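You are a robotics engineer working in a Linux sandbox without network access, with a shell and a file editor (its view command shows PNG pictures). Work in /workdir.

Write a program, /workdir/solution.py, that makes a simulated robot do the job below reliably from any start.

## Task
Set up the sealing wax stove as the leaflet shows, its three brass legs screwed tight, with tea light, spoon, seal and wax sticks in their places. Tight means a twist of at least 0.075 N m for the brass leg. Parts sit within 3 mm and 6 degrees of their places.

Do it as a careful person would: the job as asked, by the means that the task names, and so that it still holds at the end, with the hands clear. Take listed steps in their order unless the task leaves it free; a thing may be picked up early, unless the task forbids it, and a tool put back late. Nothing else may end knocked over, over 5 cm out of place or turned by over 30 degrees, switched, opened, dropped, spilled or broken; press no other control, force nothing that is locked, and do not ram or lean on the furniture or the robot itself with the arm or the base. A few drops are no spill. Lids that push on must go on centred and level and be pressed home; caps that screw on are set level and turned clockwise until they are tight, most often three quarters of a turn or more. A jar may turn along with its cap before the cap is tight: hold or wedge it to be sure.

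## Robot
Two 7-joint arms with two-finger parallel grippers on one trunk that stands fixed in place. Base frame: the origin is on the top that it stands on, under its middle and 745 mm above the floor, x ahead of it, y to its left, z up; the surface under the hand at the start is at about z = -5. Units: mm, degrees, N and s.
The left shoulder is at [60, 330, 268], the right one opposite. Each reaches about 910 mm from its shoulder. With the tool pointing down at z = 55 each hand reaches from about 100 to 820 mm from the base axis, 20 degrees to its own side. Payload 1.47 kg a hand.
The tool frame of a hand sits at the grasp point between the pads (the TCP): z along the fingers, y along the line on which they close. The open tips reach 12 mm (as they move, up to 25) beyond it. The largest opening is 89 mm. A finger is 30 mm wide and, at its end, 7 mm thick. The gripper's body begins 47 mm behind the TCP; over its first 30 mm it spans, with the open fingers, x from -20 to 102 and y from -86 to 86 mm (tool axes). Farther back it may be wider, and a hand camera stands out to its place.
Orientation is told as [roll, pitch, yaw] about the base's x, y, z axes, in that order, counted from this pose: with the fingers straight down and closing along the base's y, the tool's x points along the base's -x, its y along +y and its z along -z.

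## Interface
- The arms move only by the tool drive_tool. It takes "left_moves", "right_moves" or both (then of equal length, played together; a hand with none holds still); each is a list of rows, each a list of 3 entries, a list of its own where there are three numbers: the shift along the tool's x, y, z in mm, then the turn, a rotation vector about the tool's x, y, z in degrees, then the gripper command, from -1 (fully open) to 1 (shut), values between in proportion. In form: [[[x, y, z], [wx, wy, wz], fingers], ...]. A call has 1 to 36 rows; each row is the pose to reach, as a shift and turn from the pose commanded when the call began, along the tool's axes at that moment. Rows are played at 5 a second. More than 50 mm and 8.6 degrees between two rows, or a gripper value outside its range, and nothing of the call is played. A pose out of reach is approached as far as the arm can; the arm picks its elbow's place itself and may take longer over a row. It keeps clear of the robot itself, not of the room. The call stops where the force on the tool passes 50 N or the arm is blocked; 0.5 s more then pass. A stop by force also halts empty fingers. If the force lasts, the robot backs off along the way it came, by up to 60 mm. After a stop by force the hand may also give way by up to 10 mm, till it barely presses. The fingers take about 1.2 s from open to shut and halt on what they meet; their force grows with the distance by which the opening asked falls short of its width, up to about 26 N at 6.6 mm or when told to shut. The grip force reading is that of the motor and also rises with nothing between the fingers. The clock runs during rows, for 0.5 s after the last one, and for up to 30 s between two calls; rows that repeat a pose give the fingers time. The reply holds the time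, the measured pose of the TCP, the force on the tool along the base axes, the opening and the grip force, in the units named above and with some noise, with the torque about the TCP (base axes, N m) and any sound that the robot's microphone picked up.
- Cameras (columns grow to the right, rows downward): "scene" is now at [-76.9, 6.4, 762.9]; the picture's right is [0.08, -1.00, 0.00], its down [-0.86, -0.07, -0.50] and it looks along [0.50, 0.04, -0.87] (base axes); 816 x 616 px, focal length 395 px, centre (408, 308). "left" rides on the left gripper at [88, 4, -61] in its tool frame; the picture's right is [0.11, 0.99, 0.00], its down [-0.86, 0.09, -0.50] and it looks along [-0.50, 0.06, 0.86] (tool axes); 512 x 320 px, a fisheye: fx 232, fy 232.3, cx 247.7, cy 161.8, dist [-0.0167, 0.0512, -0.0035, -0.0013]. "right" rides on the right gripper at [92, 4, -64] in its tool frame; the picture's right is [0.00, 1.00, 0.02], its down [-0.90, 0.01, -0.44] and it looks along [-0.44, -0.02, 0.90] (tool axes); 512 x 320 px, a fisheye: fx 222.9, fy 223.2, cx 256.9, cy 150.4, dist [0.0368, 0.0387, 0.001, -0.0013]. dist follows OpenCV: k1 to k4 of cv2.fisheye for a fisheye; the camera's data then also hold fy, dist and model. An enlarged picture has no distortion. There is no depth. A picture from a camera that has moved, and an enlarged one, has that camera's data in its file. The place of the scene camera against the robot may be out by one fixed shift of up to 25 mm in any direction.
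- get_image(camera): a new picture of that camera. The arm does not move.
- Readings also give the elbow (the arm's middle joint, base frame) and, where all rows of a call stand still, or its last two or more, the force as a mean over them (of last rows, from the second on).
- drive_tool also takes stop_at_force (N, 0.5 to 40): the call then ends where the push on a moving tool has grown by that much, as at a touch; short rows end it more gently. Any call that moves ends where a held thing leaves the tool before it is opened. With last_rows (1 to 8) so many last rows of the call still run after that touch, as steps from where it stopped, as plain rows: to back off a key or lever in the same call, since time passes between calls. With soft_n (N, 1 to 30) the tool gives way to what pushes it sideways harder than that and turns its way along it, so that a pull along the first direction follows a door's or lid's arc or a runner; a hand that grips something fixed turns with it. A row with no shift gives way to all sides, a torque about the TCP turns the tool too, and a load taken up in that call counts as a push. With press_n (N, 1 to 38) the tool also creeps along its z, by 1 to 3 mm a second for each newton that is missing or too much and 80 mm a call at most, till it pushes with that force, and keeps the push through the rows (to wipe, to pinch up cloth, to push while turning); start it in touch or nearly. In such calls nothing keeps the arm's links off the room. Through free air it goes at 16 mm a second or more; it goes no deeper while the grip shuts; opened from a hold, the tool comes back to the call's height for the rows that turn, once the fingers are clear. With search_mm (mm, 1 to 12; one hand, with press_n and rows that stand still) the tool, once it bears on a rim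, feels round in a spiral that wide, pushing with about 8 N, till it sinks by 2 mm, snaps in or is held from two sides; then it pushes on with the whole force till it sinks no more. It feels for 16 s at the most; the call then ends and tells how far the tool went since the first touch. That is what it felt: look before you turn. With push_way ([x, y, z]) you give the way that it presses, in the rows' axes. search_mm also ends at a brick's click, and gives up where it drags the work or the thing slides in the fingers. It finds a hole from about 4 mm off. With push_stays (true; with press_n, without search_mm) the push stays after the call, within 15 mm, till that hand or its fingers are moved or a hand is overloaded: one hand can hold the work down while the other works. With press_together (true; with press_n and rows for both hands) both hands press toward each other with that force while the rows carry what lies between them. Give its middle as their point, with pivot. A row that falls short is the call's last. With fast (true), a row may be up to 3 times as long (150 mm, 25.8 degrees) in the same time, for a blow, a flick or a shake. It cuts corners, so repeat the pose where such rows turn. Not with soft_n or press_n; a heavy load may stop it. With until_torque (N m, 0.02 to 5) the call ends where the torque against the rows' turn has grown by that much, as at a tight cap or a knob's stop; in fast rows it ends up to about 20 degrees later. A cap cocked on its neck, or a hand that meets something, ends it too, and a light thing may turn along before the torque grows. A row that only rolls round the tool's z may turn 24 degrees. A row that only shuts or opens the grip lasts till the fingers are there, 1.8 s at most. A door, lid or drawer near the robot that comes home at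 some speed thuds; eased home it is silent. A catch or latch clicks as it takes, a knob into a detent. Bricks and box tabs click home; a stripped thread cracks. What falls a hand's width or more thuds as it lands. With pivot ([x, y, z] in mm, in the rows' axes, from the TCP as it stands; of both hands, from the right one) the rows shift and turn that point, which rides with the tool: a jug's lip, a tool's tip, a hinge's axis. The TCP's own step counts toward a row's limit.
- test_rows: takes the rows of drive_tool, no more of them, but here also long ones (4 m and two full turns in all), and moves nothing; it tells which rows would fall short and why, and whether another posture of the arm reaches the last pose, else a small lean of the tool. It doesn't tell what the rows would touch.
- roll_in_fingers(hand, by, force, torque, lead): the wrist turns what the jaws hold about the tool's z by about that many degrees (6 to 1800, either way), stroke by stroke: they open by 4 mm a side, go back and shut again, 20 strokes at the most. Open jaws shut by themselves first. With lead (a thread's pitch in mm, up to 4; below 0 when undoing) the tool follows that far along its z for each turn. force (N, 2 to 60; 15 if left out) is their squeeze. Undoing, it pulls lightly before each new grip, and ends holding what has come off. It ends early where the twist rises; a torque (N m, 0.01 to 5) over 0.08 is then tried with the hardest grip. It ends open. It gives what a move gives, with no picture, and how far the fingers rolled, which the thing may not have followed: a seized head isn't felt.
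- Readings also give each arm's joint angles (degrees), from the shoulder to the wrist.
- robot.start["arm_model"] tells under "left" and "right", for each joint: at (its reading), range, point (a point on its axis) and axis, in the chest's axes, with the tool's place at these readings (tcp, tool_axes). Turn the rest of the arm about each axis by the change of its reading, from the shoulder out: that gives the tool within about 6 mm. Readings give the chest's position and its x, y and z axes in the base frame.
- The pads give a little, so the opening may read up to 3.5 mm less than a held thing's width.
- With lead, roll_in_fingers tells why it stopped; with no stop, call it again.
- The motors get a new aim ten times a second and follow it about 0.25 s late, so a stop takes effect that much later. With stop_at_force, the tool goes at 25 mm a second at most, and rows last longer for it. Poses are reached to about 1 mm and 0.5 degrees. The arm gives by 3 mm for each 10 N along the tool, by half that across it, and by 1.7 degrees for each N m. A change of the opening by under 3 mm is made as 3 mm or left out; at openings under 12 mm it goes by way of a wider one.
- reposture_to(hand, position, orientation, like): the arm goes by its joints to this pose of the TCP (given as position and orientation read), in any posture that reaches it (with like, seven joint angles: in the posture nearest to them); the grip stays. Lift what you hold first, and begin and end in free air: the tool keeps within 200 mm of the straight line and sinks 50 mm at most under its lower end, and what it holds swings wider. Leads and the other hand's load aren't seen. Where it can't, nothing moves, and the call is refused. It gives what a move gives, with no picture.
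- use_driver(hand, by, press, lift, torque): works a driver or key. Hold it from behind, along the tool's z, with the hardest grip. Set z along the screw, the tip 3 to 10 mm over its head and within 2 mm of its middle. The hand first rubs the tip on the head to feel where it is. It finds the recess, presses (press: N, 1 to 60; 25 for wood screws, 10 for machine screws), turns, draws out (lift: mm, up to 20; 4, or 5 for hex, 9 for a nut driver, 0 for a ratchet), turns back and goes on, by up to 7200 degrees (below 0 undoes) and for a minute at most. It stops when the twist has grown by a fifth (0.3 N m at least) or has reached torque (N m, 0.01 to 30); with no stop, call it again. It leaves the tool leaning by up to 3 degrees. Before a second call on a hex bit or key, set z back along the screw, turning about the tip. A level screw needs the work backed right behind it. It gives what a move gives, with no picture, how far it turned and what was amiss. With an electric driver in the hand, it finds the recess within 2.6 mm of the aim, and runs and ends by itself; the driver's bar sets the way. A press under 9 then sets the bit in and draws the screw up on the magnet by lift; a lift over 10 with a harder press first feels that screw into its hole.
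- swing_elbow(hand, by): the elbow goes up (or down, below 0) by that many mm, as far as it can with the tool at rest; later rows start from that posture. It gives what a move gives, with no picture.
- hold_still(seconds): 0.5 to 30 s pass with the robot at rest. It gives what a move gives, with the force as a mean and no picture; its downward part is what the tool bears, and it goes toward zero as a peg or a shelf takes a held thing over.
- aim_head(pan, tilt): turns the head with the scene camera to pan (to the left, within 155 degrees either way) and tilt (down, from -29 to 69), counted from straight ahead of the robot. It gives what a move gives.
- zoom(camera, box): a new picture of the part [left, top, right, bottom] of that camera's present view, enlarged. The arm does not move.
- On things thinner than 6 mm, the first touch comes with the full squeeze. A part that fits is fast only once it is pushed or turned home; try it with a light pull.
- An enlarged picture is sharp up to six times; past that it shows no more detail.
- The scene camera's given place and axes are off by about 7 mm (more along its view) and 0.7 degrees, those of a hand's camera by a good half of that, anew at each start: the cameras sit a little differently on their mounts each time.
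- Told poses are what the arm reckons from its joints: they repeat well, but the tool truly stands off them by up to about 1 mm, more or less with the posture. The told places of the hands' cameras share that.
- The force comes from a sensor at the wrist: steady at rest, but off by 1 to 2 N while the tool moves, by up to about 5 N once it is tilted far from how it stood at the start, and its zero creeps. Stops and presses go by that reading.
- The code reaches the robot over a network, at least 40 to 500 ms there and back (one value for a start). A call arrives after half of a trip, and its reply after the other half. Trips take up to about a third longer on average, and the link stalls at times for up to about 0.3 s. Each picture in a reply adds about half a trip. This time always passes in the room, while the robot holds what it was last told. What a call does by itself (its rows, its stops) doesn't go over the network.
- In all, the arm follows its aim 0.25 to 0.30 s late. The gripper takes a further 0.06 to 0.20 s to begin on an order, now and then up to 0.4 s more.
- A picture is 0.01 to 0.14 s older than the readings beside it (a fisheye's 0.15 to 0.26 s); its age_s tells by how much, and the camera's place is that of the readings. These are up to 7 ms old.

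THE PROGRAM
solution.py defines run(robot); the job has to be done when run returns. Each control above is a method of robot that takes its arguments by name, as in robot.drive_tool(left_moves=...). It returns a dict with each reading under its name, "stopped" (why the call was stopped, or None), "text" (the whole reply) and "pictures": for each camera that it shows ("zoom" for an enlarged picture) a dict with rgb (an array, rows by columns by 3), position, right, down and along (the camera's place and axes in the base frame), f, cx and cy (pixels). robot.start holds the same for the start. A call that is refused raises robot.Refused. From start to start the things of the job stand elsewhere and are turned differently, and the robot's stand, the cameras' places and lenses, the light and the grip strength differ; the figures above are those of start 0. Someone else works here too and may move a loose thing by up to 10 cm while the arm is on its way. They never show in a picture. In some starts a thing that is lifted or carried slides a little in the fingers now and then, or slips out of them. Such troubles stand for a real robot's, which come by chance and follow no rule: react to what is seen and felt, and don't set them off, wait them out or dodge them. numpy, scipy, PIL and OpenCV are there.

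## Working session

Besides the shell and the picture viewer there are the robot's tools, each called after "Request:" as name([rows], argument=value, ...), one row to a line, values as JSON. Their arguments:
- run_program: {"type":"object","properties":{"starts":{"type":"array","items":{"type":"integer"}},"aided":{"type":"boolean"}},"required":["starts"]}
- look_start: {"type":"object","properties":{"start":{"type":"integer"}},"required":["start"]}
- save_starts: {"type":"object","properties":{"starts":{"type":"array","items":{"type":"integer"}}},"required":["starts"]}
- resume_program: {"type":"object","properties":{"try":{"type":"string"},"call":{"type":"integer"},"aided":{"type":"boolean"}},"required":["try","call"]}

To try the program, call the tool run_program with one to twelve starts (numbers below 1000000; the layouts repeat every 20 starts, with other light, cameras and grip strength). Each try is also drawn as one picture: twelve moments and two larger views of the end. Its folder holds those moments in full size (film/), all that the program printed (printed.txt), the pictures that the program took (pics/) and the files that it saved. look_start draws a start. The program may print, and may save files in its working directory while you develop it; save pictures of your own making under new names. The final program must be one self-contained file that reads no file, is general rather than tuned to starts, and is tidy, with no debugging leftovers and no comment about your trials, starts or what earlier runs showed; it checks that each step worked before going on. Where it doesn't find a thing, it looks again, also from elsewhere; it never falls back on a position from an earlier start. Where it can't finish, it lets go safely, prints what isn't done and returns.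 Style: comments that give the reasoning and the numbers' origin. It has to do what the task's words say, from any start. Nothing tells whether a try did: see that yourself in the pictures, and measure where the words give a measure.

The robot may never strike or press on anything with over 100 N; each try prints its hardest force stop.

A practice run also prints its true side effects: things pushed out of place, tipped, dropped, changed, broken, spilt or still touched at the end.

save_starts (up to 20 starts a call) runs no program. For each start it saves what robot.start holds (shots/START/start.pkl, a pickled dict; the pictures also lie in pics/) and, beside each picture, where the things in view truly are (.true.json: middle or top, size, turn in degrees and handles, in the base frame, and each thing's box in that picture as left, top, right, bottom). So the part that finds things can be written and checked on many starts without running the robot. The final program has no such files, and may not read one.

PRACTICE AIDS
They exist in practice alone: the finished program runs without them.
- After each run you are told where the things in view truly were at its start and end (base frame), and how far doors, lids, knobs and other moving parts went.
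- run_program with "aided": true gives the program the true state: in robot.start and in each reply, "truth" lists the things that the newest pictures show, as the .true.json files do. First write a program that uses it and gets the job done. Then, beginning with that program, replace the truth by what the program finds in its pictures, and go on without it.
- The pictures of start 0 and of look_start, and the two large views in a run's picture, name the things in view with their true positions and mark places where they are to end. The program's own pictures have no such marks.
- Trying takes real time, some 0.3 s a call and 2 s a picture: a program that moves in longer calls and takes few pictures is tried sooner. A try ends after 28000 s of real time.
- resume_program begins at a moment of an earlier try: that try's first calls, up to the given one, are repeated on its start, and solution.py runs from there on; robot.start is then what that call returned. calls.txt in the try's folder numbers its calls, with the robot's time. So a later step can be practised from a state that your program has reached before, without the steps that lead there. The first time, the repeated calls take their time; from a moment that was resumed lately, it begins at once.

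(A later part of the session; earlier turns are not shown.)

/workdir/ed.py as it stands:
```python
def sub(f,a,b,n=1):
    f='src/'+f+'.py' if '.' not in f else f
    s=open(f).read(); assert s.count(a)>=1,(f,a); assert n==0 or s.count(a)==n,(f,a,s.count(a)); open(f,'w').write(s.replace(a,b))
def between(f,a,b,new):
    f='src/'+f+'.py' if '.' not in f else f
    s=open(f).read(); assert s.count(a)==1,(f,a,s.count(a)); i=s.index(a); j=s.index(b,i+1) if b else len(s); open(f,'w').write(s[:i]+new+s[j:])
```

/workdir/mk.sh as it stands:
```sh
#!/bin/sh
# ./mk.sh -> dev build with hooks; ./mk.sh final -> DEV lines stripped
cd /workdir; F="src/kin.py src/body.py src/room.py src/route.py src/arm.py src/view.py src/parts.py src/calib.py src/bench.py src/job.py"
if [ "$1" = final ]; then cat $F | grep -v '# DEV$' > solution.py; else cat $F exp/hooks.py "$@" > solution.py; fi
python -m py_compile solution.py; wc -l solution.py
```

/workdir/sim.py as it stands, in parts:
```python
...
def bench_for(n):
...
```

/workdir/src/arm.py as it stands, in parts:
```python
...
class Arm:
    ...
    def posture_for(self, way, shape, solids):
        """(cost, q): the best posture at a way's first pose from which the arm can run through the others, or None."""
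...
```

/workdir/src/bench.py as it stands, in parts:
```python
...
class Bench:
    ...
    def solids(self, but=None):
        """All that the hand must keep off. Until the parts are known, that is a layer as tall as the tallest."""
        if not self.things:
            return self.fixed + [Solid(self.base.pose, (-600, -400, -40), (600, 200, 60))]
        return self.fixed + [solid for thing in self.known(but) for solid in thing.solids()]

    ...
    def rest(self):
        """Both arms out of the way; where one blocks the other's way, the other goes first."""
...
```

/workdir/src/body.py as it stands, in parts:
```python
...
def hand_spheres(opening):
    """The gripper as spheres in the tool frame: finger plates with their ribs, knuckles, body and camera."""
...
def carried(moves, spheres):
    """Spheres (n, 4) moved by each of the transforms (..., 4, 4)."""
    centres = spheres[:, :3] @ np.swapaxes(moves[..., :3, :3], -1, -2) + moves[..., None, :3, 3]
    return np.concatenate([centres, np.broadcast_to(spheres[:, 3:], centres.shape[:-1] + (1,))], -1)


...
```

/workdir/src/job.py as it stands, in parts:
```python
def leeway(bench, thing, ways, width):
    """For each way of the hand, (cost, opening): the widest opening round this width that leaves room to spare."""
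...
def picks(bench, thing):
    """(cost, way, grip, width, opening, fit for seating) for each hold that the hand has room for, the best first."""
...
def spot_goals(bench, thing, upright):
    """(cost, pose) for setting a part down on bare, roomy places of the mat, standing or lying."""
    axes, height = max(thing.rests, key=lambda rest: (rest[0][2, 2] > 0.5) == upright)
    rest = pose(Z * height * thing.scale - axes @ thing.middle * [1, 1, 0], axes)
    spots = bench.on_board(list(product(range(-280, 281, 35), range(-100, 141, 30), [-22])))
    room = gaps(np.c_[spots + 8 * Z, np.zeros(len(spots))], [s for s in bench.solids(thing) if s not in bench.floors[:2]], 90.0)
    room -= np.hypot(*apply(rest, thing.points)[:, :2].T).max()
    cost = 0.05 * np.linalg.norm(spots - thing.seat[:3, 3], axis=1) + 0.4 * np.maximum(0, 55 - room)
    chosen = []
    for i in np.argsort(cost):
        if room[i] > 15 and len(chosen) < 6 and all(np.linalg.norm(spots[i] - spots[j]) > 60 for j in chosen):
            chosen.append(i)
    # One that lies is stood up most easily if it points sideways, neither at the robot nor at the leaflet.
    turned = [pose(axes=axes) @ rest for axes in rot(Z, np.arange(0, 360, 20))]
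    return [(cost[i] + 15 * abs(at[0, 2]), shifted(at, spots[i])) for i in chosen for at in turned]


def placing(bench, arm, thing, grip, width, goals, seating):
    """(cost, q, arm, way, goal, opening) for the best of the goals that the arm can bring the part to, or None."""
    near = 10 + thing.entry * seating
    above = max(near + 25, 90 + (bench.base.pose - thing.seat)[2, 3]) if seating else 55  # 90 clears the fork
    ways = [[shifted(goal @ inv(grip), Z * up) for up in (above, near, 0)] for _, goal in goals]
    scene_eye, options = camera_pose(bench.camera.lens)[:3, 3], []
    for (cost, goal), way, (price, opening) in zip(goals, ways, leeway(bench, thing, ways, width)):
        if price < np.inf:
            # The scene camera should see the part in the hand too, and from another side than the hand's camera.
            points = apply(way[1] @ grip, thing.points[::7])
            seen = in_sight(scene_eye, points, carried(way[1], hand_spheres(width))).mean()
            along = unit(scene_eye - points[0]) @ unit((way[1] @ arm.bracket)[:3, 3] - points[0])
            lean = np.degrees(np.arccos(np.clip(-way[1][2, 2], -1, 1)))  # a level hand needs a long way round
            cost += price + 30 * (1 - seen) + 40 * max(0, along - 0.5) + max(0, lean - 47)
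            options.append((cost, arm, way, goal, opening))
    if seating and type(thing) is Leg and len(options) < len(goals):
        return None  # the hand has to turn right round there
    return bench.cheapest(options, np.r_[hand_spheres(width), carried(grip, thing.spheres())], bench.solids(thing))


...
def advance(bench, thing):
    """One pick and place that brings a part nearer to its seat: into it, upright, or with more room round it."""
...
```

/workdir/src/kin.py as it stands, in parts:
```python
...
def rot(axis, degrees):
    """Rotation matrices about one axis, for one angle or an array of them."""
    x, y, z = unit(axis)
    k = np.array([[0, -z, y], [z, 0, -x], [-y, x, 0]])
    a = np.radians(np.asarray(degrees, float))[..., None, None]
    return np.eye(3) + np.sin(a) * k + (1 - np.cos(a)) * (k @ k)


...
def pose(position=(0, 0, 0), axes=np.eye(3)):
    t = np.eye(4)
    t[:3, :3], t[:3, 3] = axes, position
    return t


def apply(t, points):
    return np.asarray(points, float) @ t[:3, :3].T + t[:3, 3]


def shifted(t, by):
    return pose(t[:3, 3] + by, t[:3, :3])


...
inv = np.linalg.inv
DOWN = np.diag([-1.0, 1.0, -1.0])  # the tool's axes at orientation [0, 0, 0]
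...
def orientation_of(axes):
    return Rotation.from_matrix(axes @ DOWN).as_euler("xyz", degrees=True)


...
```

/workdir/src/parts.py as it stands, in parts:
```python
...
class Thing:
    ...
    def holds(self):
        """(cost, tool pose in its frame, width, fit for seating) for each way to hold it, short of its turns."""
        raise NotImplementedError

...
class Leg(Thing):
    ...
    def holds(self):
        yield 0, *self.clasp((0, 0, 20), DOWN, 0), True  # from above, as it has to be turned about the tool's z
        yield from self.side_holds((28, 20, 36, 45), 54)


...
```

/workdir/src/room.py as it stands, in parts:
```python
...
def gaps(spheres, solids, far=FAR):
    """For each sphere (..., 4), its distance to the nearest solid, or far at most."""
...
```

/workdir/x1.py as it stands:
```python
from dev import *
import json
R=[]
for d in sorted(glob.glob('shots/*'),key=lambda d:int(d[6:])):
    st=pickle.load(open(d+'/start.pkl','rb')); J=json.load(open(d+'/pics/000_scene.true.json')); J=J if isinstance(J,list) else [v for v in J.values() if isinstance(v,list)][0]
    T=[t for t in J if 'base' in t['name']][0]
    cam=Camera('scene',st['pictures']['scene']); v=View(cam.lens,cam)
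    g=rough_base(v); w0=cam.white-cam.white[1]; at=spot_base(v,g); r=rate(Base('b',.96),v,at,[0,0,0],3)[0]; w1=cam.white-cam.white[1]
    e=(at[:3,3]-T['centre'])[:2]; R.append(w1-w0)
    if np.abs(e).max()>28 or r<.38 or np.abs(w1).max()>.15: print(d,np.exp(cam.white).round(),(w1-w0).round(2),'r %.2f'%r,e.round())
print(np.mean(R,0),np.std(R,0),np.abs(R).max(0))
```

```bash
cd /workdir && cat > x5b.py <<'E'
from sim import *
import warnings; warnings.simplefilter('ignore')
r,b=bench_for(8); T=b.things
for t in T[:6]: t.pose=t.seat; t.done=True
b.rest(); t=T[6]; dev.advance(b,t); print(t.centre,t.pose[:3,2])
H=picks(b,t); G=spot_goals(b,t,True)
for cost,way,grip,width,opening,seats in H:
    up=(G[0][1]@inv(grip))[2,2]
    if up<-0.3 and width<30:
        ways=[[shifted(goal@inv(grip),Z*u) for u in (55,10,0)] for _,goal in G]
        L=list(leeway(b,t,ways,width))
        sp=carried(np.array(ways)[:,2],hand_spheres(width))
        print('%.0f'%cost,orientation_of(way[2][:3,:3]).round(),'up %.2f'%up,'tcp in part',inv(grip)[:3,3].round(),sum(p<np.inf for p,_ in L),'floor %.1f'%gaps(sp,b.floors,99.).min(), [bool(placing(b,a,t,grip,width,G,False)) for a in b.arms],[bool(a.posture_for(way,hand_spheres(opening),b.solids())) for a in b.arms])
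print()
# which holds were dropped?
for cost,hold,width,seats in t.holds():
    if width<30 and not seats and hold[2,2]<-0.6:
        tool=t.pose@hold
        sp=carried(tool,hand_spheres(width+16)); oth=[s for s in b.solids(t) if s not in b.floors]
        print('%.0f'%cost,orientation_of(tool[:3,:3]).round(),'room %.1f floor %.1f'%(gaps(sp,oth).min(),gaps(sp,b.floors).min()))
E
python x5b.py 2>&1 | cut -c1-170 | head -70
```

```text
[320.67 197.95  15.59] [-0.17 -0.98  0.  ]
21 [   0.   28. -100.] up -0.47 tcp in part [20.  0. 55.] 0 floor -30.0 [False, False] [True, True]
28 [   0.   28. -100.] up -0.47 tcp in part [20. -0. 61.] 0 floor -34.2 [False, False] [True, True]
33 [   0.   28. -100.] up -0.47 tcp in part [22. -0. 60.] 0 floor -35.4 [False, False] [True, True]
37 [   0.   28. -100.] up -0.47 tcp in part [22. -0. 53.] 0 floor -28.8 [False, False] [True, True]
48 [ -17.   27. -108.] up -0.47 tcp in part [21. -6. 60.] 0 floor -35.4 [False, False] [True, True]
55 [ -17.   27. -108.] up -0.47 tcp in part [21. -6. 53.] 0 floor -28.8 [False, False] [True, True]
57 [ 17.  27. -92.] up -0.47 tcp in part [21.  6. 53.] 0 floor -28.8 [False, False] [True, True]
70 [   0.   28. -100.] up -0.47 tcp in part [20.  0.  8.] 0 floor -55.0 [False, False] [True, True]
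78 [   0.   45. -100.] up -0.71 tcp in part [19.  0. 15.] 0 floor -25.3 [False, False] [True, True]
82 [ 17.  27. -92.] up -0.47 tcp in part [21.  6. 60.] 0 floor -35.4 [False, False] [True, True]
86 [   0.   28. -100.] up -0.47 tcp in part [22. -0.  7.] 0 floor -56.2 [False, False] [True, True]
94 [   0.   45. -100.] up -0.71 tcp in part [21.  0. 14.] 0 floor -25.5 [False, False] [True, True]
104 [ 17.  27. -92.] up -0.47 tcp in part [21.  6.  7.] 0 floor -56.2 [False, False] [True, True]
104 [ -17.   27. -108.] up -0.47 tcp in part [21. -6.  7.] 0 floor -56.2 [False, False] [True, True]
108 [ 17. -27.  72.] up -0.47 tcp in part [21. -6.  7.] 0 floor -25.5 [False, False] [True, True]
112 [ 21.  43. -85.] up -0.71 tcp in part [20.  5. 14.] 0 floor -25.5 [False, False] [True, True]
112 [ -21.   43. -115.] up -0.71 tcp in part [20. -5. 14.] 0 floor -25.5 [False, False] [True, True]

30 [  0. -60.  80.] room -26.4 floor -31.1
46 [  0. -60.  80.] room -24.4 floor -29.1
37 [  0. -60.  80.] room -26.4 floor -31.1
53 [  0. -60.  80.] room -24.4 floor -29.1
86 [  0. -60.  80.] room -11.0 floor -31.1
102 [  0. -60.  80.] room -9.2 floor -29.1
22 [  0. -45.  80.] room -22.9 floor -29.7
38 [  0. -45.  80.] room -22.6 floor -27.7
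30 [  0. -45.  80.] room -19.9 floor -29.7
46 [  0. -45.  80.] room -19.4 floor -27.7
78 [  0. -45.  80.] room 4.5 floor -23.2
94 [  0. -45.  80.] room 4.8 floor -22.4
22 [   0.   45. -100.] room -18.6 floor 4.0
38 [   0.   45. -100.] room -20.6 floor 6.0
30 [   0.   45. -100.] room -17.8 floor 4.0
46 [   0.   45. -100.] room -15.8 floor 6.0
78 [   0.   45. -100.] room 15.7 floor 4.0
94 [   0.   45. -100.] room 16.9 floor 6.0
30 [   0.   60. -100.] room -26.4 floor -0.9
46 [   0.   60. -100.] room -24.4 floor 1.1
37 [   0.   60. -100.] room -26.4 floor -0.9
53 [   0.   60. -100.] room -24.4 floor 1.1
86 [   0.   60. -100.] room -11.0 floor 3.6
102 [   0.   60. -100.] room -9.2 floor 5.6
```

```bash
cd /workdir && cat > /tmp/e.py <<'E'
from ed import *
sub('job','''    room = gaps(np.c_[spots + 8 * Z, np.zeros(len(spots))], [s for s in bench.solids(thing) if s not in bench.floors[:2]], 90.0)
''','''    others = [solid for solid in bench.solids(thing) if solid not in bench.floors[:2]]
    room = gaps(np.c_[spots + 8 * Z, np.zeros(len(spots))], others, 90.0)
''')
between('job','    # One that lies is stood up most easily','def placing','''    goals = [(cost[i], shifted(pose(axes=axes) @ rest, spots[i])) for i in chosen for axes in rot(Z, range(0, 360, 20))]
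    # To stand up one that lies, the hand leans over its top end: that should point sideways and into free room.
    free = gaps(np.array([[*apply(at, 130 * Z) + 40 * Z, 0] for _, at in goals]), others, 110.0)
    return [(cost + 15 * abs(at[0, 2]) + 0.4 * (110 - room), at) for (cost, at), room in zip(goals, free)]


''')
sub('kin','''    return Rotation.from_matrix(axes @ DOWN).as_euler("xyz", degrees=True)
''','''    r = axes @ DOWN
    return np.degrees(np.arctan2([r[2, 1], -r[2, 0], r[1, 0]], [r[2, 2], np.hypot(r[0, 0], r[1, 0]), r[0, 0]]))
''')
E
cat ed.py; cp /tmp/e.py e.py; python e.py; sed -n '/^def spot_goals/,/^def placing/p' src/job.py; python sim.py layouts "[8,9,12,3]" 2>&1 | cut -c1-260; python x1.py 2>&1 | tail -5 | cut -c1-200
```

```text
def sub(f,a,b,n=1):
    f='src/'+f+'.py' if '.' not in f else f
    s=open(f).read(); assert s.count(a)>=1,(f,a); assert n==0 or s.count(a)==n,(f,a,s.count(a)); open(f,'w').write(s.replace(a,b))
def between(f,a,b,new):
    f='src/'+f+'.py' if '.' not in f else f
    s=open(f).read(); assert s.count(a)==1,(f,a,s.count(a)); i=s.index(a); j=s.index(b,i+1) if b else len(s); open(f,'w').write(s[:i]+new+s[j:])
def spot_goals(bench, thing, upright):
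    """(cost, pose) for setting a part down on bare, roomy places of the mat, standing or lying."""
    axes, height = max(thing.rests, key=lambda rest: (rest[0][2, 2] > 0.5) == upright)
    rest = pose(Z * height * thing.scale - axes @ thing.middle * [1, 1, 0], axes)
    spots = bench.on_board(list(product(range(-280, 281, 35), range(-100, 141, 30), [-22])))
    others = [solid for solid in bench.solids(thing) if solid not in bench.floors[:2]]
    room = gaps(np.c_[spots + 8 * Z, np.zeros(len(spots))], others, 90.0)
    room -= np.hypot(*apply(rest, thing.points)[:, :2].T).max()
    cost = 0.05 * np.linalg.norm(spots - thing.seat[:3, 3], axis=1) + 0.4 * np.maximum(0, 55 - room)
    chosen = []
    for i in np.argsort(cost):
        if room[i] > 15 and len(chosen) < 6 and all(np.linalg.norm(spots[i] - spots[j]) > 60 for j in chosen):
            chosen.append(i)
    goals = [(cost[i], shifted(pose(axes=axes) @ rest, spots[i])) for i in chosen for axes in rot(Z, range(0, 360, 20))]
    # To stand up one that lies, the hand leans over its top end: that should point sideways and into free room.
    free = gaps(np.array([[*apply(at, 130 * Z) + 40 * Z, 0] for _, at in goals]), others, 110.0)
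    return [(cost + 15 * abs(at[0, 2]) + 0.4 * (110 - room), at) for (cost, at), room in zip(goals, free)]


def placing(bench, arm, thing, grip, width, goals, seating):
8 45s n271 room7 ['brass leg'] !replan legL27>62@89 legR27>62@120 rinL8>0@114 spoR8>0@114 seaL45>45@190lie seaL44>45@121 redR25>25@114 bluR24>25@114
9 57s n258 room15 ['seal'] legL59>29@80 legR28>62@123 legR13>13@118lie legR27>62@123
12 53s n304 room8  legL27>27@91lie legL59>30@75 seaL25>24@106 legR60>30@63 legR27>62@118 spoL16>8@116 redR24>25@116 bluR25>25@116
3 38s n214 room8 ['brass leg'] legL59>30@75 legL28>62@117
shots/187 [182. 188. 176.] [-0.01  0.    0.06] r 0.51 [33. -5.]
shots/190 [183. 170. 164.] [-0.01  0.   -0.01] r 0.51 [33. -9.]
shots/193 [182. 176. 179.] [ 0.03  0.   -0.  ] r 0.40 [28. 10.]
shots/200 [175. 174. 176.] [0.03 0.   0.03] r 0.37 [33. -7.]
[-0.01  0.   -0.01] [0.04 0.   0.03] [0.1  0.   0.07]
```

```bash
cd /workdir && cat exp/hooks.py && cat x1.py && python x1.py 2>&1 | cut -c1-200 | head -30 && ./mk.sh
```

```text
import pickle,time,traceback
np.set_printoptions(precision=2,suppress=True,linewidth=220)
LOG=open('log.txt','w'); SHOTS=[]; KEEP=[]; STATE=dict(n=0,limit=1700,truth={},t0=time.process_time())
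def note(*a): print('#%d'%STATE['n'],*['%.2f'%v if isinstance(v,float) else v for v in a],file=LOG,flush=True)
def trace(b,name,kw,r):
    STATE['n']+=1
    if STATE['n']>STATE['limit']: raise RuntimeError('call limit')
    if r.get('truth') and name=='zoom': STATE['truth']=r['truth']+[t for t in STATE['truth'] if t['name'] not in {u['name'] for u in r['truth']}]
    h=kw.get('hand') or ('left' if 'left_moves' in kw else 'right' if 'right_moves' in kw else None)
    extra=[l.split('; the commanded')[0].replace('the force on the tool changed by as much as was asked','touch')[:110] for l in r['text'].split('\n') if not l.startswith(('left_','right_','chest','head pan','time_s','stops so far')) and 'joints allow' not in l]
    if h and 'time_s' in r:
        print('   ',STATE['n'],name[:5],h[0],r['time_s'],r[h+'_position'],r[h+'_orientation'],'F',r[h+'_force'],r[h+'_torque'],'w',r[h+'_grip_width'],r[h+'_gripper_force'],'q7',r[h+'_joint angles'][6],'dq %.0f'%np.abs(np.array(r[h+'_joint angles'])-kw['like']).max() if 'like' in kw else '',extra or '','S' if r['stopped'] else '',file=LOG,flush=True)
    elif name=='hold_still' and any('ound' in l or 'heard' in l for l in extra): print('   ',STATE['n'],extra,file=LOG,flush=True)
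def judge(b,tag,t,views,at,rating):
    c=apply(at,Z*8*t.scale if isinstance(t,TeaLight) else t.middle)
    T=[u for u in STATE['truth'] if t.name.split()[0] in u['name'] and t.name.split()[-1] in u['name']]
    e=min(T,key=lambda u:np.linalg.norm(c-u['centre'])) if T else None
    note(f'[{len(SHOTS)}]',tag,t.name,float(rating),c.round(1),'tilt %.1f'%np.degrees(np.arccos(np.clip(at[2,2],-1,1))),*(('err',(c-e['centre']).round(1),'tt',e['tilt']) if e else ()))
    if tag=='held' and e:
        a=next(a for a in b.arms if a.held); m=Z*8*t.scale if isinstance(t,TeaLight) else t.middle
        note('true slide',(apply(inv(a.measured()),e['centre'])-apply(a.nominal,m)).round(1),'tilt',e['tilt'],'nominal %.1f'%np.degrees(np.arccos(np.clip((a.measured()@a.nominal)[2,2],-1,1))))
    row=[]; solids=b.solids(t)
    for v in views:
        p,_,_=outline(t.off_the_mat() if tag in('held','seated') else t,v,at,110); p=apply(at,p); ok=v.sees(p,solids); px=v.project(p); w=300
        m=(px.min(0)+px.max(0))/2; k=w/2/(np.ptp(px,axis=0).max()*.8)
        im=cv2.warpAffine((255*(v.rgb[:,:,::-1]/255)**.7).astype('u1'),np.array([[k,0,w/2-k*m[0]],[0,k,w/2-k*m[1]]]),(w,w),flags=cv2.INTER_CUBIC)
        for q,o in zip((px-m)*k+w/2,ok): cv2.circle(im,(int(round(q[0])),int(round(q[1]))),1,(255,255,0) if o else (255,0,255),-1)
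        cv2.putText(im,f'{len(SHOTS)} {tag} {rating:.2f}',(3,14),0,.5,(0,255,255)); row.append(cv2.imencode('.jpg',im)[1])
    SHOTS.append((tag+' '+t.name,row))
    KEEP.append(dict(tag=tag,i=b.things.index(t),at=at,poses=[u.pose for u in b.things],done=[u.done for u in b.things],base=b.base.pose,s=t.scale,truth=e,grips=[a.grip for a in b.arms],readings={k:v for k,v in b.readings.items() if k.startswith(('left_','right_'))},
        views=[dict(png=cv2.imencode('.jpg',v.rgb,[1,98,cv2.IMWRITE_JPEG_SAMPLING_FACTOR,cv2.IMWRITE_JPEG_SAMPLING_FACTOR_444])[1],told=v.told,f=v.f,centre=v.centre,arms=v.arms.astype('f4'),cam=(v.camera.name,v.camera.mount,v.camera.white)) for v in views if tag!='found']))
def finish(b):
    note('END',[t.done for t in b.things],'cpu',time.process_time()-STATE['t0'])
    pickle.dump(SHOTS,open('shots.pkl','wb')); pickle.dump(KEEP,open('keep.pkl','wb'))
from dev import *
import json
R=[]
for d in sorted(glob.glob('shots/*'),key=lambda d:int(d[6:])):
    st=pickle.load(open(d+'/start.pkl','rb')); J=json.load(open(d+'/pics/000_scene.true.json')); J=J if isinstance(J,list) else [v for v in J.values() if isinstance(v,list)][0]
    T=[t for t in J if 'base' in t['name']][0]
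    cam=Camera('scene',st['pictures']['scene']); v=View(cam.lens,cam)
    g=rough_base(v); w0=cam.white-cam.white[1]; at=spot_base(v,g); r=rate(Base('b',.96),v,at,[0,0,0],3)[0]; w1=cam.white-cam.white[1]
    e=(at[:3,3]-T['centre'])[:2]; R.append(w1-w0)
    if np.abs(e).max()>28 or r<.38 or np.abs(w1).max()>.15: print(d,np.exp(cam.white).round(),(w1-w0).round(2),'r %.2f'%r,e.round())
print(np.mean(R,0),np.std(R,0),np.abs(R).max(0))
shots/0 [180. 177. 156.] [-0.07  0.   -0.01] r 0.36 [ 8. 12.]
shots/1 [179. 180. 173.] [ 0.01  0.   -0.05] r 0.37 [21.  5.]
shots/14 [187. 182. 171.] [ 0.02  0.   -0.03] r 0.47 [34.  7.]
shots/124 [233. 156. 122.] [-0.1   0.   -0.03] r 0.48 [17.  0.]
shots/152 [182. 189. 160.] [-0.04  0.   -0.04] r 0.51 [ 17. -16.]
shots/160 [191. 176. 166.] [-0.07  0.    0.  ] r 0.38 [19. 13.]
shots/164 [182. 203. 194.] [0.   0.   0.01] r 0.36 [-3. 26.]
shots/170 [211. 207. 196.] [-0.01  0.    0.04] r 0.51 [32. -1.]
shots/174 [193. 186. 168.] [ 0.02  0.   -0.03] r 0.47 [10. 29.]
shots/181 [161. 156. 144.] [-0.03  0.    0.02] r 0.35 [-7.  8.]
shots/187 [182. 188. 176.] [-0.01  0.    0.06] r 0.51 [33. -5.]
shots/190 [183. 170. 164.] [-0.01  0.   -0.01] r 0.51 [33. -9.]
shots/193 [182. 176. 179.] [ 0.03  0.   -0.  ] r 0.40 [28. 10.]
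shots/200 [175. 174. 176.] [0.03 0.   0.03] r 0.37 [33. -7.]
[-0.01  0.   -0.01] [0.04 0.   0.03] [0.1  0.   0.07]
2076 solution.py
```

Request:
run_program(starts=[220,222,225,229,231,234,235,237,238,228,232,224], aided=true)

```text
start 220: the program ran to its end; ended at 1615 s after 648 calls; force stops 0; side effects: none; picture: runs/020_start220/film.png
truly, at the start (base frame, mm): red wax stick middle [274.0, -246.0, 47.0], turned -91.0 degrees; blue wax stick middle [304.0, -191.0, 47.0], turned 164.0 degrees; tea light middle [526.0, 145.0, 15.0], turned 70.0 degrees; wooden stove ring middle [424.0, 332.0, 12.0], turned 74.0 degrees; melting spoon middle [391.0, -131.0, 20.0], turned -2.0 degrees; seal stamp middle [208.0, -198.0, 46.0], turned 1.0 degrees; brass leg middle [231.0, 273.0, 10.0], turned 170.0 degrees; brass leg middle [277.0, 126.0, 15.0], turned 58.0 degrees; brass leg middle [264.0, -38.0, 15.0], turned 82.0 degrees; marble stove base middle [362.0, 31.0, 50.0], turned -96.0 degrees; green project board middle [382.0, 29.0, 8.0], turned -96.0 degrees; leaflet middle [650.0, 1.0, 128.0], turned -96.0 degrees
truly, at the end (base frame, mm): red wax stick middle [392.0, -27.0, 54.0], turned 84.0 degrees; blue wax stick middle [389.0, -61.0, 54.0], turned 84.0 degrees; tea light middle [367.0, 78.0, 30.0], turned -40.0 degrees; wooden stove ring middle [367.0, 79.0, 79.0], turned -96.0 degrees; melting spoon middle [363.0, 40.0, 83.0], turned -96.0 degrees; seal stamp middle [326.0, -43.0, 61.0], turned -5.0 degrees; brass leg middle [395.0, 59.0, 56.0], turned 145.0 degrees; brass leg middle [335.0, 65.0, 56.0], turned 107.0 degrees; brass leg middle [371.0, 114.0, 56.0], turned 64.0 degrees; marble stove base middle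 [362.0, 32.0, 50.0], turned -96.0 degrees; green project board middle [382.0, 29.0, 8.0], turned -96.0 degrees
The stove is set up.

start 222: the program ran to its end; ended at 1928 s after 795 calls; force stops 0; side effects: none; picture: runs/020_start222/film.png
truly, at the start (base frame, mm): red wax stick middle [247.0, -264.0, 48.0], turned 82.0 degrees; blue wax stick middle [269.0, -224.0, 48.0], turned 175.0 degrees; tea light middle [471.0, -45.0, 18.0], turned -111.0 degrees; wooden stove ring middle [447.0, 300.0, 15.0], turned -146.0 degrees; melting spoon middle [417.0, -174.0, 23.0], turned 81.0 degrees; seal stamp middle [208.0, -286.0, 47.0], turned 57.0 degrees; brass leg middle [273.0, 297.0, 18.0], turned -102.0 degrees; brass leg middle [234.0, 110.0, 18.0], turned 110.0 degrees; brass leg middle [203.0, 141.0, 18.0], turned -166.0 degrees; marble stove base middle [321.0, 6.0, 51.0], turned -89.0 degrees; green project board middle [340.0, 7.0, 12.0], turned -89.0 degrees; leaflet middle [610.0, 12.0, 132.0], turned -89.0 degrees
truly, at the end (base frame, mm): red wax stick middle [356.0, -45.0, 55.0], turned -88.0 degrees; blue wax stick middle [357.0, -77.0, 55.0], turned -178.0 degrees; tea light middle [321.0, 52.0, 32.0], turned -66.0 degrees; wooden stove ring middle [320.0, 51.0, 79.0], turned -89.0 degrees; melting spoon middle [321.0, 15.0, 83.0], turned -89.0 degrees; seal stamp middle [297.0, -68.0, 62.0], turned 29.0 degrees; brass leg middle [319.0, 85.0, 57.0], turned -100.0 degrees; brass leg middle [292.0, 35.0, 57.0], turned 110.0 degrees; brass leg middle [349.0, 36.0, 57.0], turned -173.0 degrees; leaflet middle [610.0, 12.0, 132.0], turned -89.0 degrees
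Setback: the stove ring slipped.
Setback: the red wax stick slipped.
The stove is set up.

start 225: the program ran to its end; ended at 1551 s after 739 calls; force stops 0; side effects: none; picture: runs/020_start225/film.png
truly, at the start (base frame, mm): red wax stick middle [275.0, -202.0, 45.0], turned 91.0 degrees; blue wax stick middle [285.0, -135.0, 45.0], turned 0.0 degrees; tea light middle [451.0, 48.0, 15.0], turned 171.0 degrees; wooden stove ring middle [362.0, 406.0, 7.0], turned -126.0 degrees; melting spoon middle [335.0, -130.0, 14.0], turned -100.0 degrees; seal stamp middle [227.0, 131.0, 44.0], turned -103.0 degrees; brass leg middle [207.0, 297.0, 15.0], turned 164.0 degrees; brass leg middle [166.0, 38.0, 4.0], turned 166.0 degrees; brass leg middle [224.0, 50.0, 15.0], turned -122.0 degrees; leaflet middle [606.0, 76.0, 129.0], turned -89.0 degrees; marble stove base middle [326.0, 64.0, 47.0], turned -89.0 degrees; green project board middle [344.0, 64.0, 9.0], turned -89.0 degrees
truly, at the end (base frame, mm): red wax stick middle [359.0, 14.0, 51.0], turned -89.0 degrees; blue wax stick middle [360.0, -18.0, 51.0], turned 1.0 degrees; tea light middle [325.0, 110.0, 29.0], turned 81.0 degrees; wooden stove ring middle [325.0, 110.0, 74.0], turned 151.0 degrees; melting spoon middle [326.0, 73.0, 79.0], turned -89.0 degrees; seal stamp middle [300.0, -7.0, 58.0], turned -179.0 degrees; brass leg middle [324.0, 142.0, 53.0], turned 74.0 degrees; brass leg middle [297.0, 93.0, 53.0], turned 106.0 degrees; brass leg middle [353.0, 94.0, 53.0], turned 44.0 degrees; leaflet middle [606.0, 76.0, 129.0], turned -89.0 degrees; marble stove base middle [325.0, 65.0, 47.0], turned -89.0 degrees; green project board middle [344.0, 64.0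, 9.0], turned -89.0 degrees
Setback: the brass leg slipped.
Setback: the spoon slipped.
The stove is set up.

start 229: the program ran to its end; ended at 1852 s after 873 calls; force stops 0; side effects: none; picture: runs/020_start229/film.png
truly, at the start (base frame, mm): red wax stick middle [287.0, -287.0, 49.0], turned 95.0 degrees; blue wax stick middle [292.0, -330.0, 49.0], turned 95.0 degrees; tea light middle [376.0, 118.0, 18.0], turned -13.0 degrees; wooden stove ring middle [371.0, 270.0, 15.0], turned -116.0 degrees; melting spoon middle [388.0, -257.0, 22.0], turned 66.0 degrees; seal stamp middle [157.0, -246.0, 10.0], turned -85.0 degrees; brass leg middle [188.0, 179.0, 17.0], turned -23.0 degrees; brass leg middle [224.0, 6.0, 17.0], turned 74.0 degrees; brass leg middle [158.0, 69.0, 5.0], turned 74.0 degrees; leaflet middle [616.0, -11.0, 131.0], turned -83.0 degrees; marble stove base middle [324.0, -43.0, 52.0], turned -85.0 degrees; green project board middle [343.0, -42.0, 11.0], turned -85.0 degrees
truly, at the end (base frame, mm): red wax stick middle [365.0, -95.0, 56.0], turned 96.0 degrees; blue wax stick middle [368.0, -128.0, 56.0], turned 95.0 degrees; tea light middle [319.0, 3.0, 32.0], turned -143.0 degrees; wooden stove ring middle [320.0, 3.0, 81.0], turned 35.0 degrees; melting spoon middle [323.0, -35.0, 85.0], turned -84.0 degrees; seal stamp middle [304.0, -122.0, 63.0], turned 169.0 degrees; brass leg middle [291.0, -16.0, 58.0], turned -112.0 degrees; brass leg middle [316.0, 38.0, 58.0], turned -129.0 degrees; brass leg middle [351.0, -11.0, 58.0], turned -77.0 degrees; marble stove base middle [324.0, -43.0, 52.0], turned -85.0 degrees; green project board middle [343.0, -42.0, 11.0], turned -85.0 degrees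; leaflet middle [616.0, -11.0, 131.0], turned -83.0 degrees
Setback: the tea light is no longer where it was.
Setback: the seal slipped.
Setback: the blue wax stick slipped.
The stove is set up.

start 231: the program ran to its end; ended at 1941 s after 789 calls; force stops 0; side effects: none; picture: runs/020_start231/film.png
truly, at the start (base frame, mm): red wax stick middle [309.0, -300.0, 48.0], turned 96.0 degrees; blue wax stick middle [326.0, -254.0, 48.0], turned 100.0 degrees; tea light middle [454.0, 103.0, 17.0], turned 65.0 degrees; wooden stove ring middle [393.0, 275.0, 14.0], turned 120.0 degrees; melting spoon middle [477.0, -148.0, 16.0], turned -93.0 degrees; seal stamp middle [264.0, -102.0, 47.0], turned 17.0 degrees; brass leg middle [301.0, 204.0, 17.0], turned -152.0 degrees; brass leg middle [218.0, 92.0, 17.0], turned 99.0 degrees; brass leg middle [173.0, 75.0, 5.0], turned -50.0 degrees; marble stove base middle [340.0, -20.0, 51.0], turned -84.0 degrees; leaflet middle [627.0, 9.0, 131.0], turned -84.0 degrees; green project board middle [359.0, -18.0, 11.0], turned -84.0 degrees
truly, at the end (base frame, mm): red wax stick middle [379.0, -69.0, 55.0], turned -174.0 degrees; blue wax stick middle [383.0, -102.0, 55.0], turned 5.0 degrees; tea light middle [335.0, 26.0, 32.0], turned -121.0 degrees; wooden stove ring middle [335.0, 26.0, 79.0], turned 36.0 degrees; melting spoon middle [339.0, -11.0, 83.0], turned -84.0 degrees; seal stamp middle [320.0, -96.0, 62.0], turned -42.0 degrees; brass leg middle [332.0, 60.0, 57.0], turned -147.0 degrees; brass leg middle [308.0, 7.0, 57.0], turned 101.0 degrees; brass leg middle [366.0, 13.0, 57.0], turned -77.0 degrees; marble stove base middle [340.0, -19.0, 51.0], turned -84.0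 degrees; green project board middle [359.0, -18.0, 11.0], turned -84.0 degrees
The stove is set up.

start 234: the program ran to its end; ended at 1008 s after 383 calls; force stops 0; side effects: none; picture: runs/020_start234/film.png
truly, at the start (base frame, mm): red wax stick middle [230.0, -290.0, 49.0], turned 93.0 degrees; blue wax stick middle [207.0, -255.0, 49.0], turned 175.0 degrees; tea light middle [360.0, 127.0, 18.0], turned 151.0 degrees; wooden stove ring middle [394.0, 225.0, 16.0], turned 31.0 degrees; melting spoon middle [420.0, -3.0, 18.0], turned 69.0 degrees; seal stamp middle [193.0, 34.0, 49.0], turned 144.0 degrees; brass leg middle [236.0, 230.0, 18.0], turned -139.0 degrees; brass leg middle [238.0, 154.0, 18.0], turned 131.0 degrees; brass leg middle [149.0, 189.0, 18.0], turned -58.0 degrees; leaflet middle [572.0, -4.0, 132.0], turned -89.0 degrees; marble stove base middle [282.0, -10.0, 52.0], turned -89.0 degrees; green project board middle [302.0, -10.0, 12.0], turned -89.0 degrees
truly, at the end (base frame, mm): red wax stick middle [230.0, -290.0, 49.0], turned 93.0 degrees; blue wax stick middle [207.0, -255.0, 49.0], turned 175.0 degrees; tea light middle [360.0, 127.0, 18.0], turned 151.0 degrees; wooden stove ring middle [394.0, 225.0, 16.0], turned 31.0 degrees; melting spoon middle [420.0, -3.0, 18.0], turned 69.0 degrees; seal stamp middle [193.0, 34.0, 49.0], turned 144.0 degrees; brass leg middle [252.0, 19.0, 58.0], turned -175.0 degrees; brass leg middle [280.0, 71.0, 58.0], turned -115.0 degrees; brass leg middle [88.0, 263.0, 6.0], turned 120.0 degrees; leaflet middle [572.0, -4.0, 132.0], turned -89.0 degrees
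Setback: the brass leg slipped.
Setback: no hand can bring the brass leg to its seat.
Setback: no hand can bring the brass leg to its seat.
Setback: no hand can bring the brass leg to its seat.
Setback: no hand can bring the brass leg to its seat.
Setback: no hand can bring the brass leg to its seat.
Setback: no hand can bring the brass leg to its seat.
Setback: no hand can bring the brass leg to its seat.
Giving up: the brass leg cannot be seated.
Not in place: brass leg, tea light, stove ring, spoon, seal, red wax stick, blue wax stick.

start 235: the program ran to its end; ended at 1590 s after 693 calls; force stops 0; side effects: none; picture: runs/020_start235/film.png
truly, at the start (base frame, mm): red wax stick middle [256.0, -249.0, 41.0], turned -2.0 degrees; blue wax stick middle [257.0, -207.0, 41.0], turned 82.0 degrees; tea light middle [405.0, 68.0, 10.0], turned -43.0 degrees; wooden stove ring middle [351.0, 324.0, 7.0], turned -76.0 degrees; melting spoon middle [430.0, -51.0, 9.0], turned -106.0 degrees; seal stamp middle [268.0, 166.0, 40.0], turned 57.0 degrees; brass leg middle [218.0, 335.0, 10.0], turned -26.0 degrees; brass leg middle [155.0, 245.0, -2.0], turned 23.0 degrees; brass leg middle [238.0, 38.0, 10.0], turned 89.0 degrees; marble stove base middle [315.0, 26.0, 43.0], turned -90.0 degrees; green project board middle [335.0, 25.0, 3.0], turned -90.0 degrees; leaflet middle [612.0, 11.0, 124.0], turned -90.0 degrees
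truly, at the end (base frame, mm): red wax stick middle [349.0, -28.0, 48.0], turned 0.0 degrees; blue wax stick middle [350.0, -60.0, 48.0], turned 90.0 degrees; tea light middle [316.0, 72.0, 25.0], turned -148.0 degrees; wooden stove ring middle [316.0, 72.0, 72.0], turned 30.0 degrees; melting spoon middle [316.0, 36.0, 76.0], turned -90.0 degrees; seal stamp middle [289.0, -48.0, 54.0], turned 54.0 degrees; brass leg middle [286.0, 55.0, 50.0], turned -153.0 degrees; brass leg middle [316.0, 105.0, 50.0], turned 40.0 degrees; brass leg middle [344.0, 55.0, 50.0], turned 57.0 degrees; marble stove base middle [315.0, 26.0, 43.0], turned -90.0 degrees
The stove is set up.

start 237: the program ran to its end; ended at 2287 s after 1060 calls; force stops 0; side effects: none; picture: runs/020_start237/film.png
truly, at the start (base frame, mm): red wax stick middle [275.0, -232.0, 47.0], turned 168.0 degrees; blue wax stick middle [273.0, -191.0, 47.0], turned 80.0 degrees; tea light middle [322.0, 263.0, 17.0], turned 165.0 degrees; wooden stove ring middle [369.0, 335.0, 15.0], turned -132.0 degrees; melting spoon middle [375.0, -161.0, 17.0], turned -26.0 degrees; seal stamp middle [196.0, 85.0, 46.0], turned -38.0 degrees; brass leg middle [221.0, 310.0, 17.0], turned 7.0 degrees; brass leg middle [162.0, 25.0, 6.0], turned -99.0 degrees; brass leg middle [153.0, -76.0, 6.0], turned 14.0 degrees; marble stove base middle [321.0, 37.0, 50.0], turned -88.0 degrees; green project board middle [340.0, 38.0, 11.0], turned -88.0 degrees; leaflet middle [617.0, 8.0, 131.0], turned -88.0 degrees
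truly, at the end (base frame, mm): red wax stick middle [383.0, 19.0, 54.0], turned 3.0 degrees; blue wax stick middle [385.0, -13.0, 54.0], turned 97.0 degrees; tea light middle [344.0, 113.0, 31.0], turned 124.0 degrees; wooden stove ring middle [343.0, 113.0, 77.0], turned 154.0 degrees; melting spoon middle [345.0, 77.0, 81.0], turned -86.0 degrees; seal stamp middle [325.0, -5.0, 60.0], turned -112.0 degrees; brass leg middle [372.0, 99.0, 56.0], turned -177.0 degrees; brass leg middle [316.0, 95.0, 56.0], turned 162.0 degrees; brass leg middle [341.0, 146.0, 56.0], turned -165.0 degrees; marble stove base middle [346.0, 68.0, 50.0], turned -86.0 degrees; green project board middle [364.0, 70.0, 11.0], turned -86.0 degrees
Setback: the seal slipped.
Setback: the right hand's way down is blocked.
Setback: no hand can bring the seal to its seat.
Setback: no hand can bring the seal to its seat.
The stove is set up.

start 238: the program ran to its end; ended at 1575 s after 699 calls; force stops 0; side effects: none; picture: runs/020_start238/film.png
truly, at the start (base frame, mm): red wax stick middle [206.0, -248.0, 49.0], turned 176.0 degrees; blue wax stick middle [221.0, -289.0, 49.0], turned -14.0 degrees; tea light middle [422.0, 46.0, 18.0], turned -46.0 degrees; wooden stove ring middle [459.0, 235.0, 15.0], turned -60.0 degrees; melting spoon middle [415.0, -203.0, 17.0], turned 99.0 degrees; seal stamp middle [228.0, 19.0, 48.0], turned 53.0 degrees; brass leg middle [314.0, 273.0, 17.0], turned 172.0 degrees; brass leg middle [222.0, 104.0, 17.0], turned 159.0 degrees; brass leg middle [208.0, 145.0, 17.0], turned -152.0 degrees; marble stove base middle [311.0, -22.0, 51.0], turned -97.0 degrees; leaflet middle [597.0, -75.0, 131.0], turned -98.0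 degrees; green project board middle [330.0, -24.0, 11.0], turned -97.0 degrees
truly, at the end (base frame, mm): red wax stick middle [339.0, -79.0, 55.0], turned 82.0 degrees; blue wax stick middle [335.0, -111.0, 55.0], turned 173.0 degrees; tea light middle [317.0, 24.0, 32.0], turned -144.0 degrees; wooden stove ring middle [317.0, 24.0, 80.0], turned -97.0 degrees; melting spoon middle [312.0, -13.0, 84.0], turned -97.0 degrees; seal stamp middle [275.0, -92.0, 62.0], turned -18.0 degrees; brass leg middle [320.0, 58.0, 58.0], turned -71.0 degrees; brass leg middle [343.0, 4.0, 58.0], turned 66.0 degrees; brass leg middle [285.0, 11.0, 58.0], turned 116.0 degrees; leaflet middle [597.0, -75.0, 131.0], turned -98.0 degrees; marble stove base middle [311.0, -21.0, 51.0], turned -97.0 degrees; green project board middle [330.0, -24.0, 11.0], turned -97.0 degrees
The stove is set up.

start 228: the program ran to its end; ended at 1632 s after 729 calls; force stops 0; side effects: none; picture: runs/020_start228/film.png
truly, at the start (base frame, mm): red wax stick middle [189.0, -228.0, 42.0], turned -3.0 degrees; blue wax stick middle [201.0, -293.0, 42.0], turned 91.0 degrees; tea light middle [426.0, 57.0, 11.0], turned -3.0 degrees; wooden stove ring middle [313.0, 339.0, 4.0], turned 92.0 degrees; melting spoon middle [387.0, -196.0, 11.0], turned -106.0 degrees; seal stamp middle [83.0, -27.0, 4.0], turned 90.0 degrees; brass leg middle [158.0, 240.0, 11.0], turned -179.0 degrees; brass leg middle [196.0, 13.0, 11.0], turned 160.0 degrees; brass leg middle [155.0, -124.0, 11.0], turned -98.0 degrees; leaflet middle [566.0, -18.0, 125.0], turned -90.0 degrees; marble stove base middle [271.0, 0.0, 44.0], turned -91.0 degrees; green project board middle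 [290.0, 0.0, 5.0], turned -91.0 degrees
truly, at the end (base frame, mm): red wax stick middle [304.0, -52.0, 48.0], turned -1.0 degrees; blue wax stick middle [304.0, -85.0, 48.0], turned -1.0 degrees; tea light middle [271.0, 46.0, 26.0], turned 128.0 degrees; wooden stove ring middle [272.0, 46.0, 72.0], turned 29.0 degrees; melting spoon middle [271.0, 9.0, 76.0], turned -91.0 degrees; seal stamp middle [243.0, -73.0, 55.0], turned 130.0 degrees; brass leg middle [272.0, 79.0, 50.0], turned -55.0 degrees; brass leg middle [300.0, 29.0, 50.0], turned -15.0 degrees; brass leg middle [242.0, 30.0, 50.0], turned 136.0 degrees; leaflet middle [566.0, -18.0, 125.0], turned -90.0 degrees
The stove is set up.

start 232: the program ran to its end; ended at 1666 s after 823 calls; force stops 0; side effects: none; picture: runs/020_start232/film.png
truly, at the start (base frame, mm): red wax stick middle [200.0, -226.0, 45.0], turned 89.0 degrees; blue wax stick middle [201.0, -184.0, 45.0], turned 89.0 degrees; tea light middle [424.0, 164.0, 13.0], turned 39.0 degrees; wooden stove ring middle [363.0, 303.0, 11.0], turned 127.0 degrees; melting spoon middle [387.0, 27.0, 13.0], turned -123.0 degrees; seal stamp middle [138.0, 196.0, 44.0], turned -40.0 degrees; brass leg middle [214.0, 344.0, 13.0], turned -106.0 degrees; brass leg middle [57.0, 41.0, 1.0], turned 163.0 degrees; brass leg middle [153.0, -130.0, 13.0], turned 122.0 degrees; leaflet middle [554.0, 45.0, 127.0], turned -92.0 degrees; marble stove base middle [264.0, 51.0, 47.0], turned -91.0 degrees; green project board middle [283.0, 50.0, 7.0], turned -91.0 degrees
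truly, at the end (base frame, mm): red wax stick middle [297.0, -3.0, 51.0], turned 0.0 degrees; blue wax stick middle [297.0, -37.0, 51.0], turned -1.0 degrees; tea light middle [263.0, 97.0, 28.0], turned -111.0 degrees; wooden stove ring middle [263.0, 97.0, 76.0], turned -90.0 degrees; melting spoon middle [263.0, 59.0, 80.0], turned -91.0 degrees; seal stamp middle [235.0, -24.0, 58.0], turned 128.0 degrees; brass leg middle [234.0, 81.0, 53.0], turned -174.0 degrees; brass leg middle [292.0, 80.0, 53.0], turned -63.0 degrees; brass leg middle [264.0, 131.0, 53.0], turned 169.0 degrees; leaflet middle [554.0, 45.0, 127.0], turned -92.0 degrees; marble stove base middle [263.0, 51.0, 47.0], turned -91.0 degrees
Setback: the brass leg slipped.
The stove is set up.

start 224: the program ran to its end; ended at 3067 s after 1475 calls; force stops 0; side effects: none; picture: runs/020_start224/film.png
truly, at the start (base frame, mm): red wax stick middle [255.0, -284.0, 47.0], turned 179.0 degrees; blue wax stick middle [234.0, -327.0, 47.0], turned 23.0 degrees; tea light middle [473.0, -100.0, 17.0], turned 164.0 degrees; wooden stove ring middle [369.0, 279.0, 10.0], turned -60.0 degrees; melting spoon middle [378.0, -245.0, 22.0], turned 98.0 degrees; seal stamp middle [212.0, -60.0, 46.0], turned 72.0 degrees; brass leg middle [261.0, 228.0, 17.0], turned -18.0 degrees; brass leg middle [140.0, -96.0, 6.0], turned 7.0 degrees; brass leg middle [199.0, 10.0, 17.0], turned -27.0 degrees; leaflet middle [595.0, -51.0, 131.0], turned -89.0 degrees; marble stove base middle [306.0, -57.0, 49.0], turned -89.0 degrees; green project board middle [325.0, -57.0, 11.0], turned -89.0 degrees
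truly, at the end (base frame, mm): red wax stick middle [255.0, -284.0, 47.0], turned 179.0 degrees; blue wax stick middle [234.0, -327.0, 47.0], turned 23.0 degrees; tea light middle [304.0, -11.0, 31.0], turned -15.0 degrees; wooden stove ring middle [304.0, -11.0, 77.0], turned 152.0 degrees; melting spoon middle [311.0, -32.0, 85.0], turned -90.0 degrees; seal stamp middle [212.0, -60.0, 46.0], turned 72.0 degrees; brass leg middle [304.0, 22.0, 55.0], turned 1.0 degrees; brass leg middle [277.0, -28.0, 55.0], turned -66.0 degrees; brass leg middle [333.0, -26.0, 55.0], turned -57.0 degrees; leaflet middle [595.0, -51.0, 131.0], turned -89.0 degrees; marble stove base middle [306.0, -55.0, 49.0], turned -89.0 degrees; green project board middle [325.0, -57.0, 11.0], turned -89.0 degrees
Setback: the brass leg slipped.
Setback: the spoon slipped.
Setback: the spoon is nowhere to be seen.
Setback: the spoon is nowhere to be seen.
Setback: the spoon is nowhere to be seen.
Setback: the spoon is nowhere to be seen.
Setback: the spoon is nowhere to be seen.
Setback: the spoon is nowhere to be seen.
Setback: the spoon is nowhere to be seen.
Giving up: the spoon cannot be seated.
Not in place: spoon, seal, red wax stick, blue wax stick.
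```

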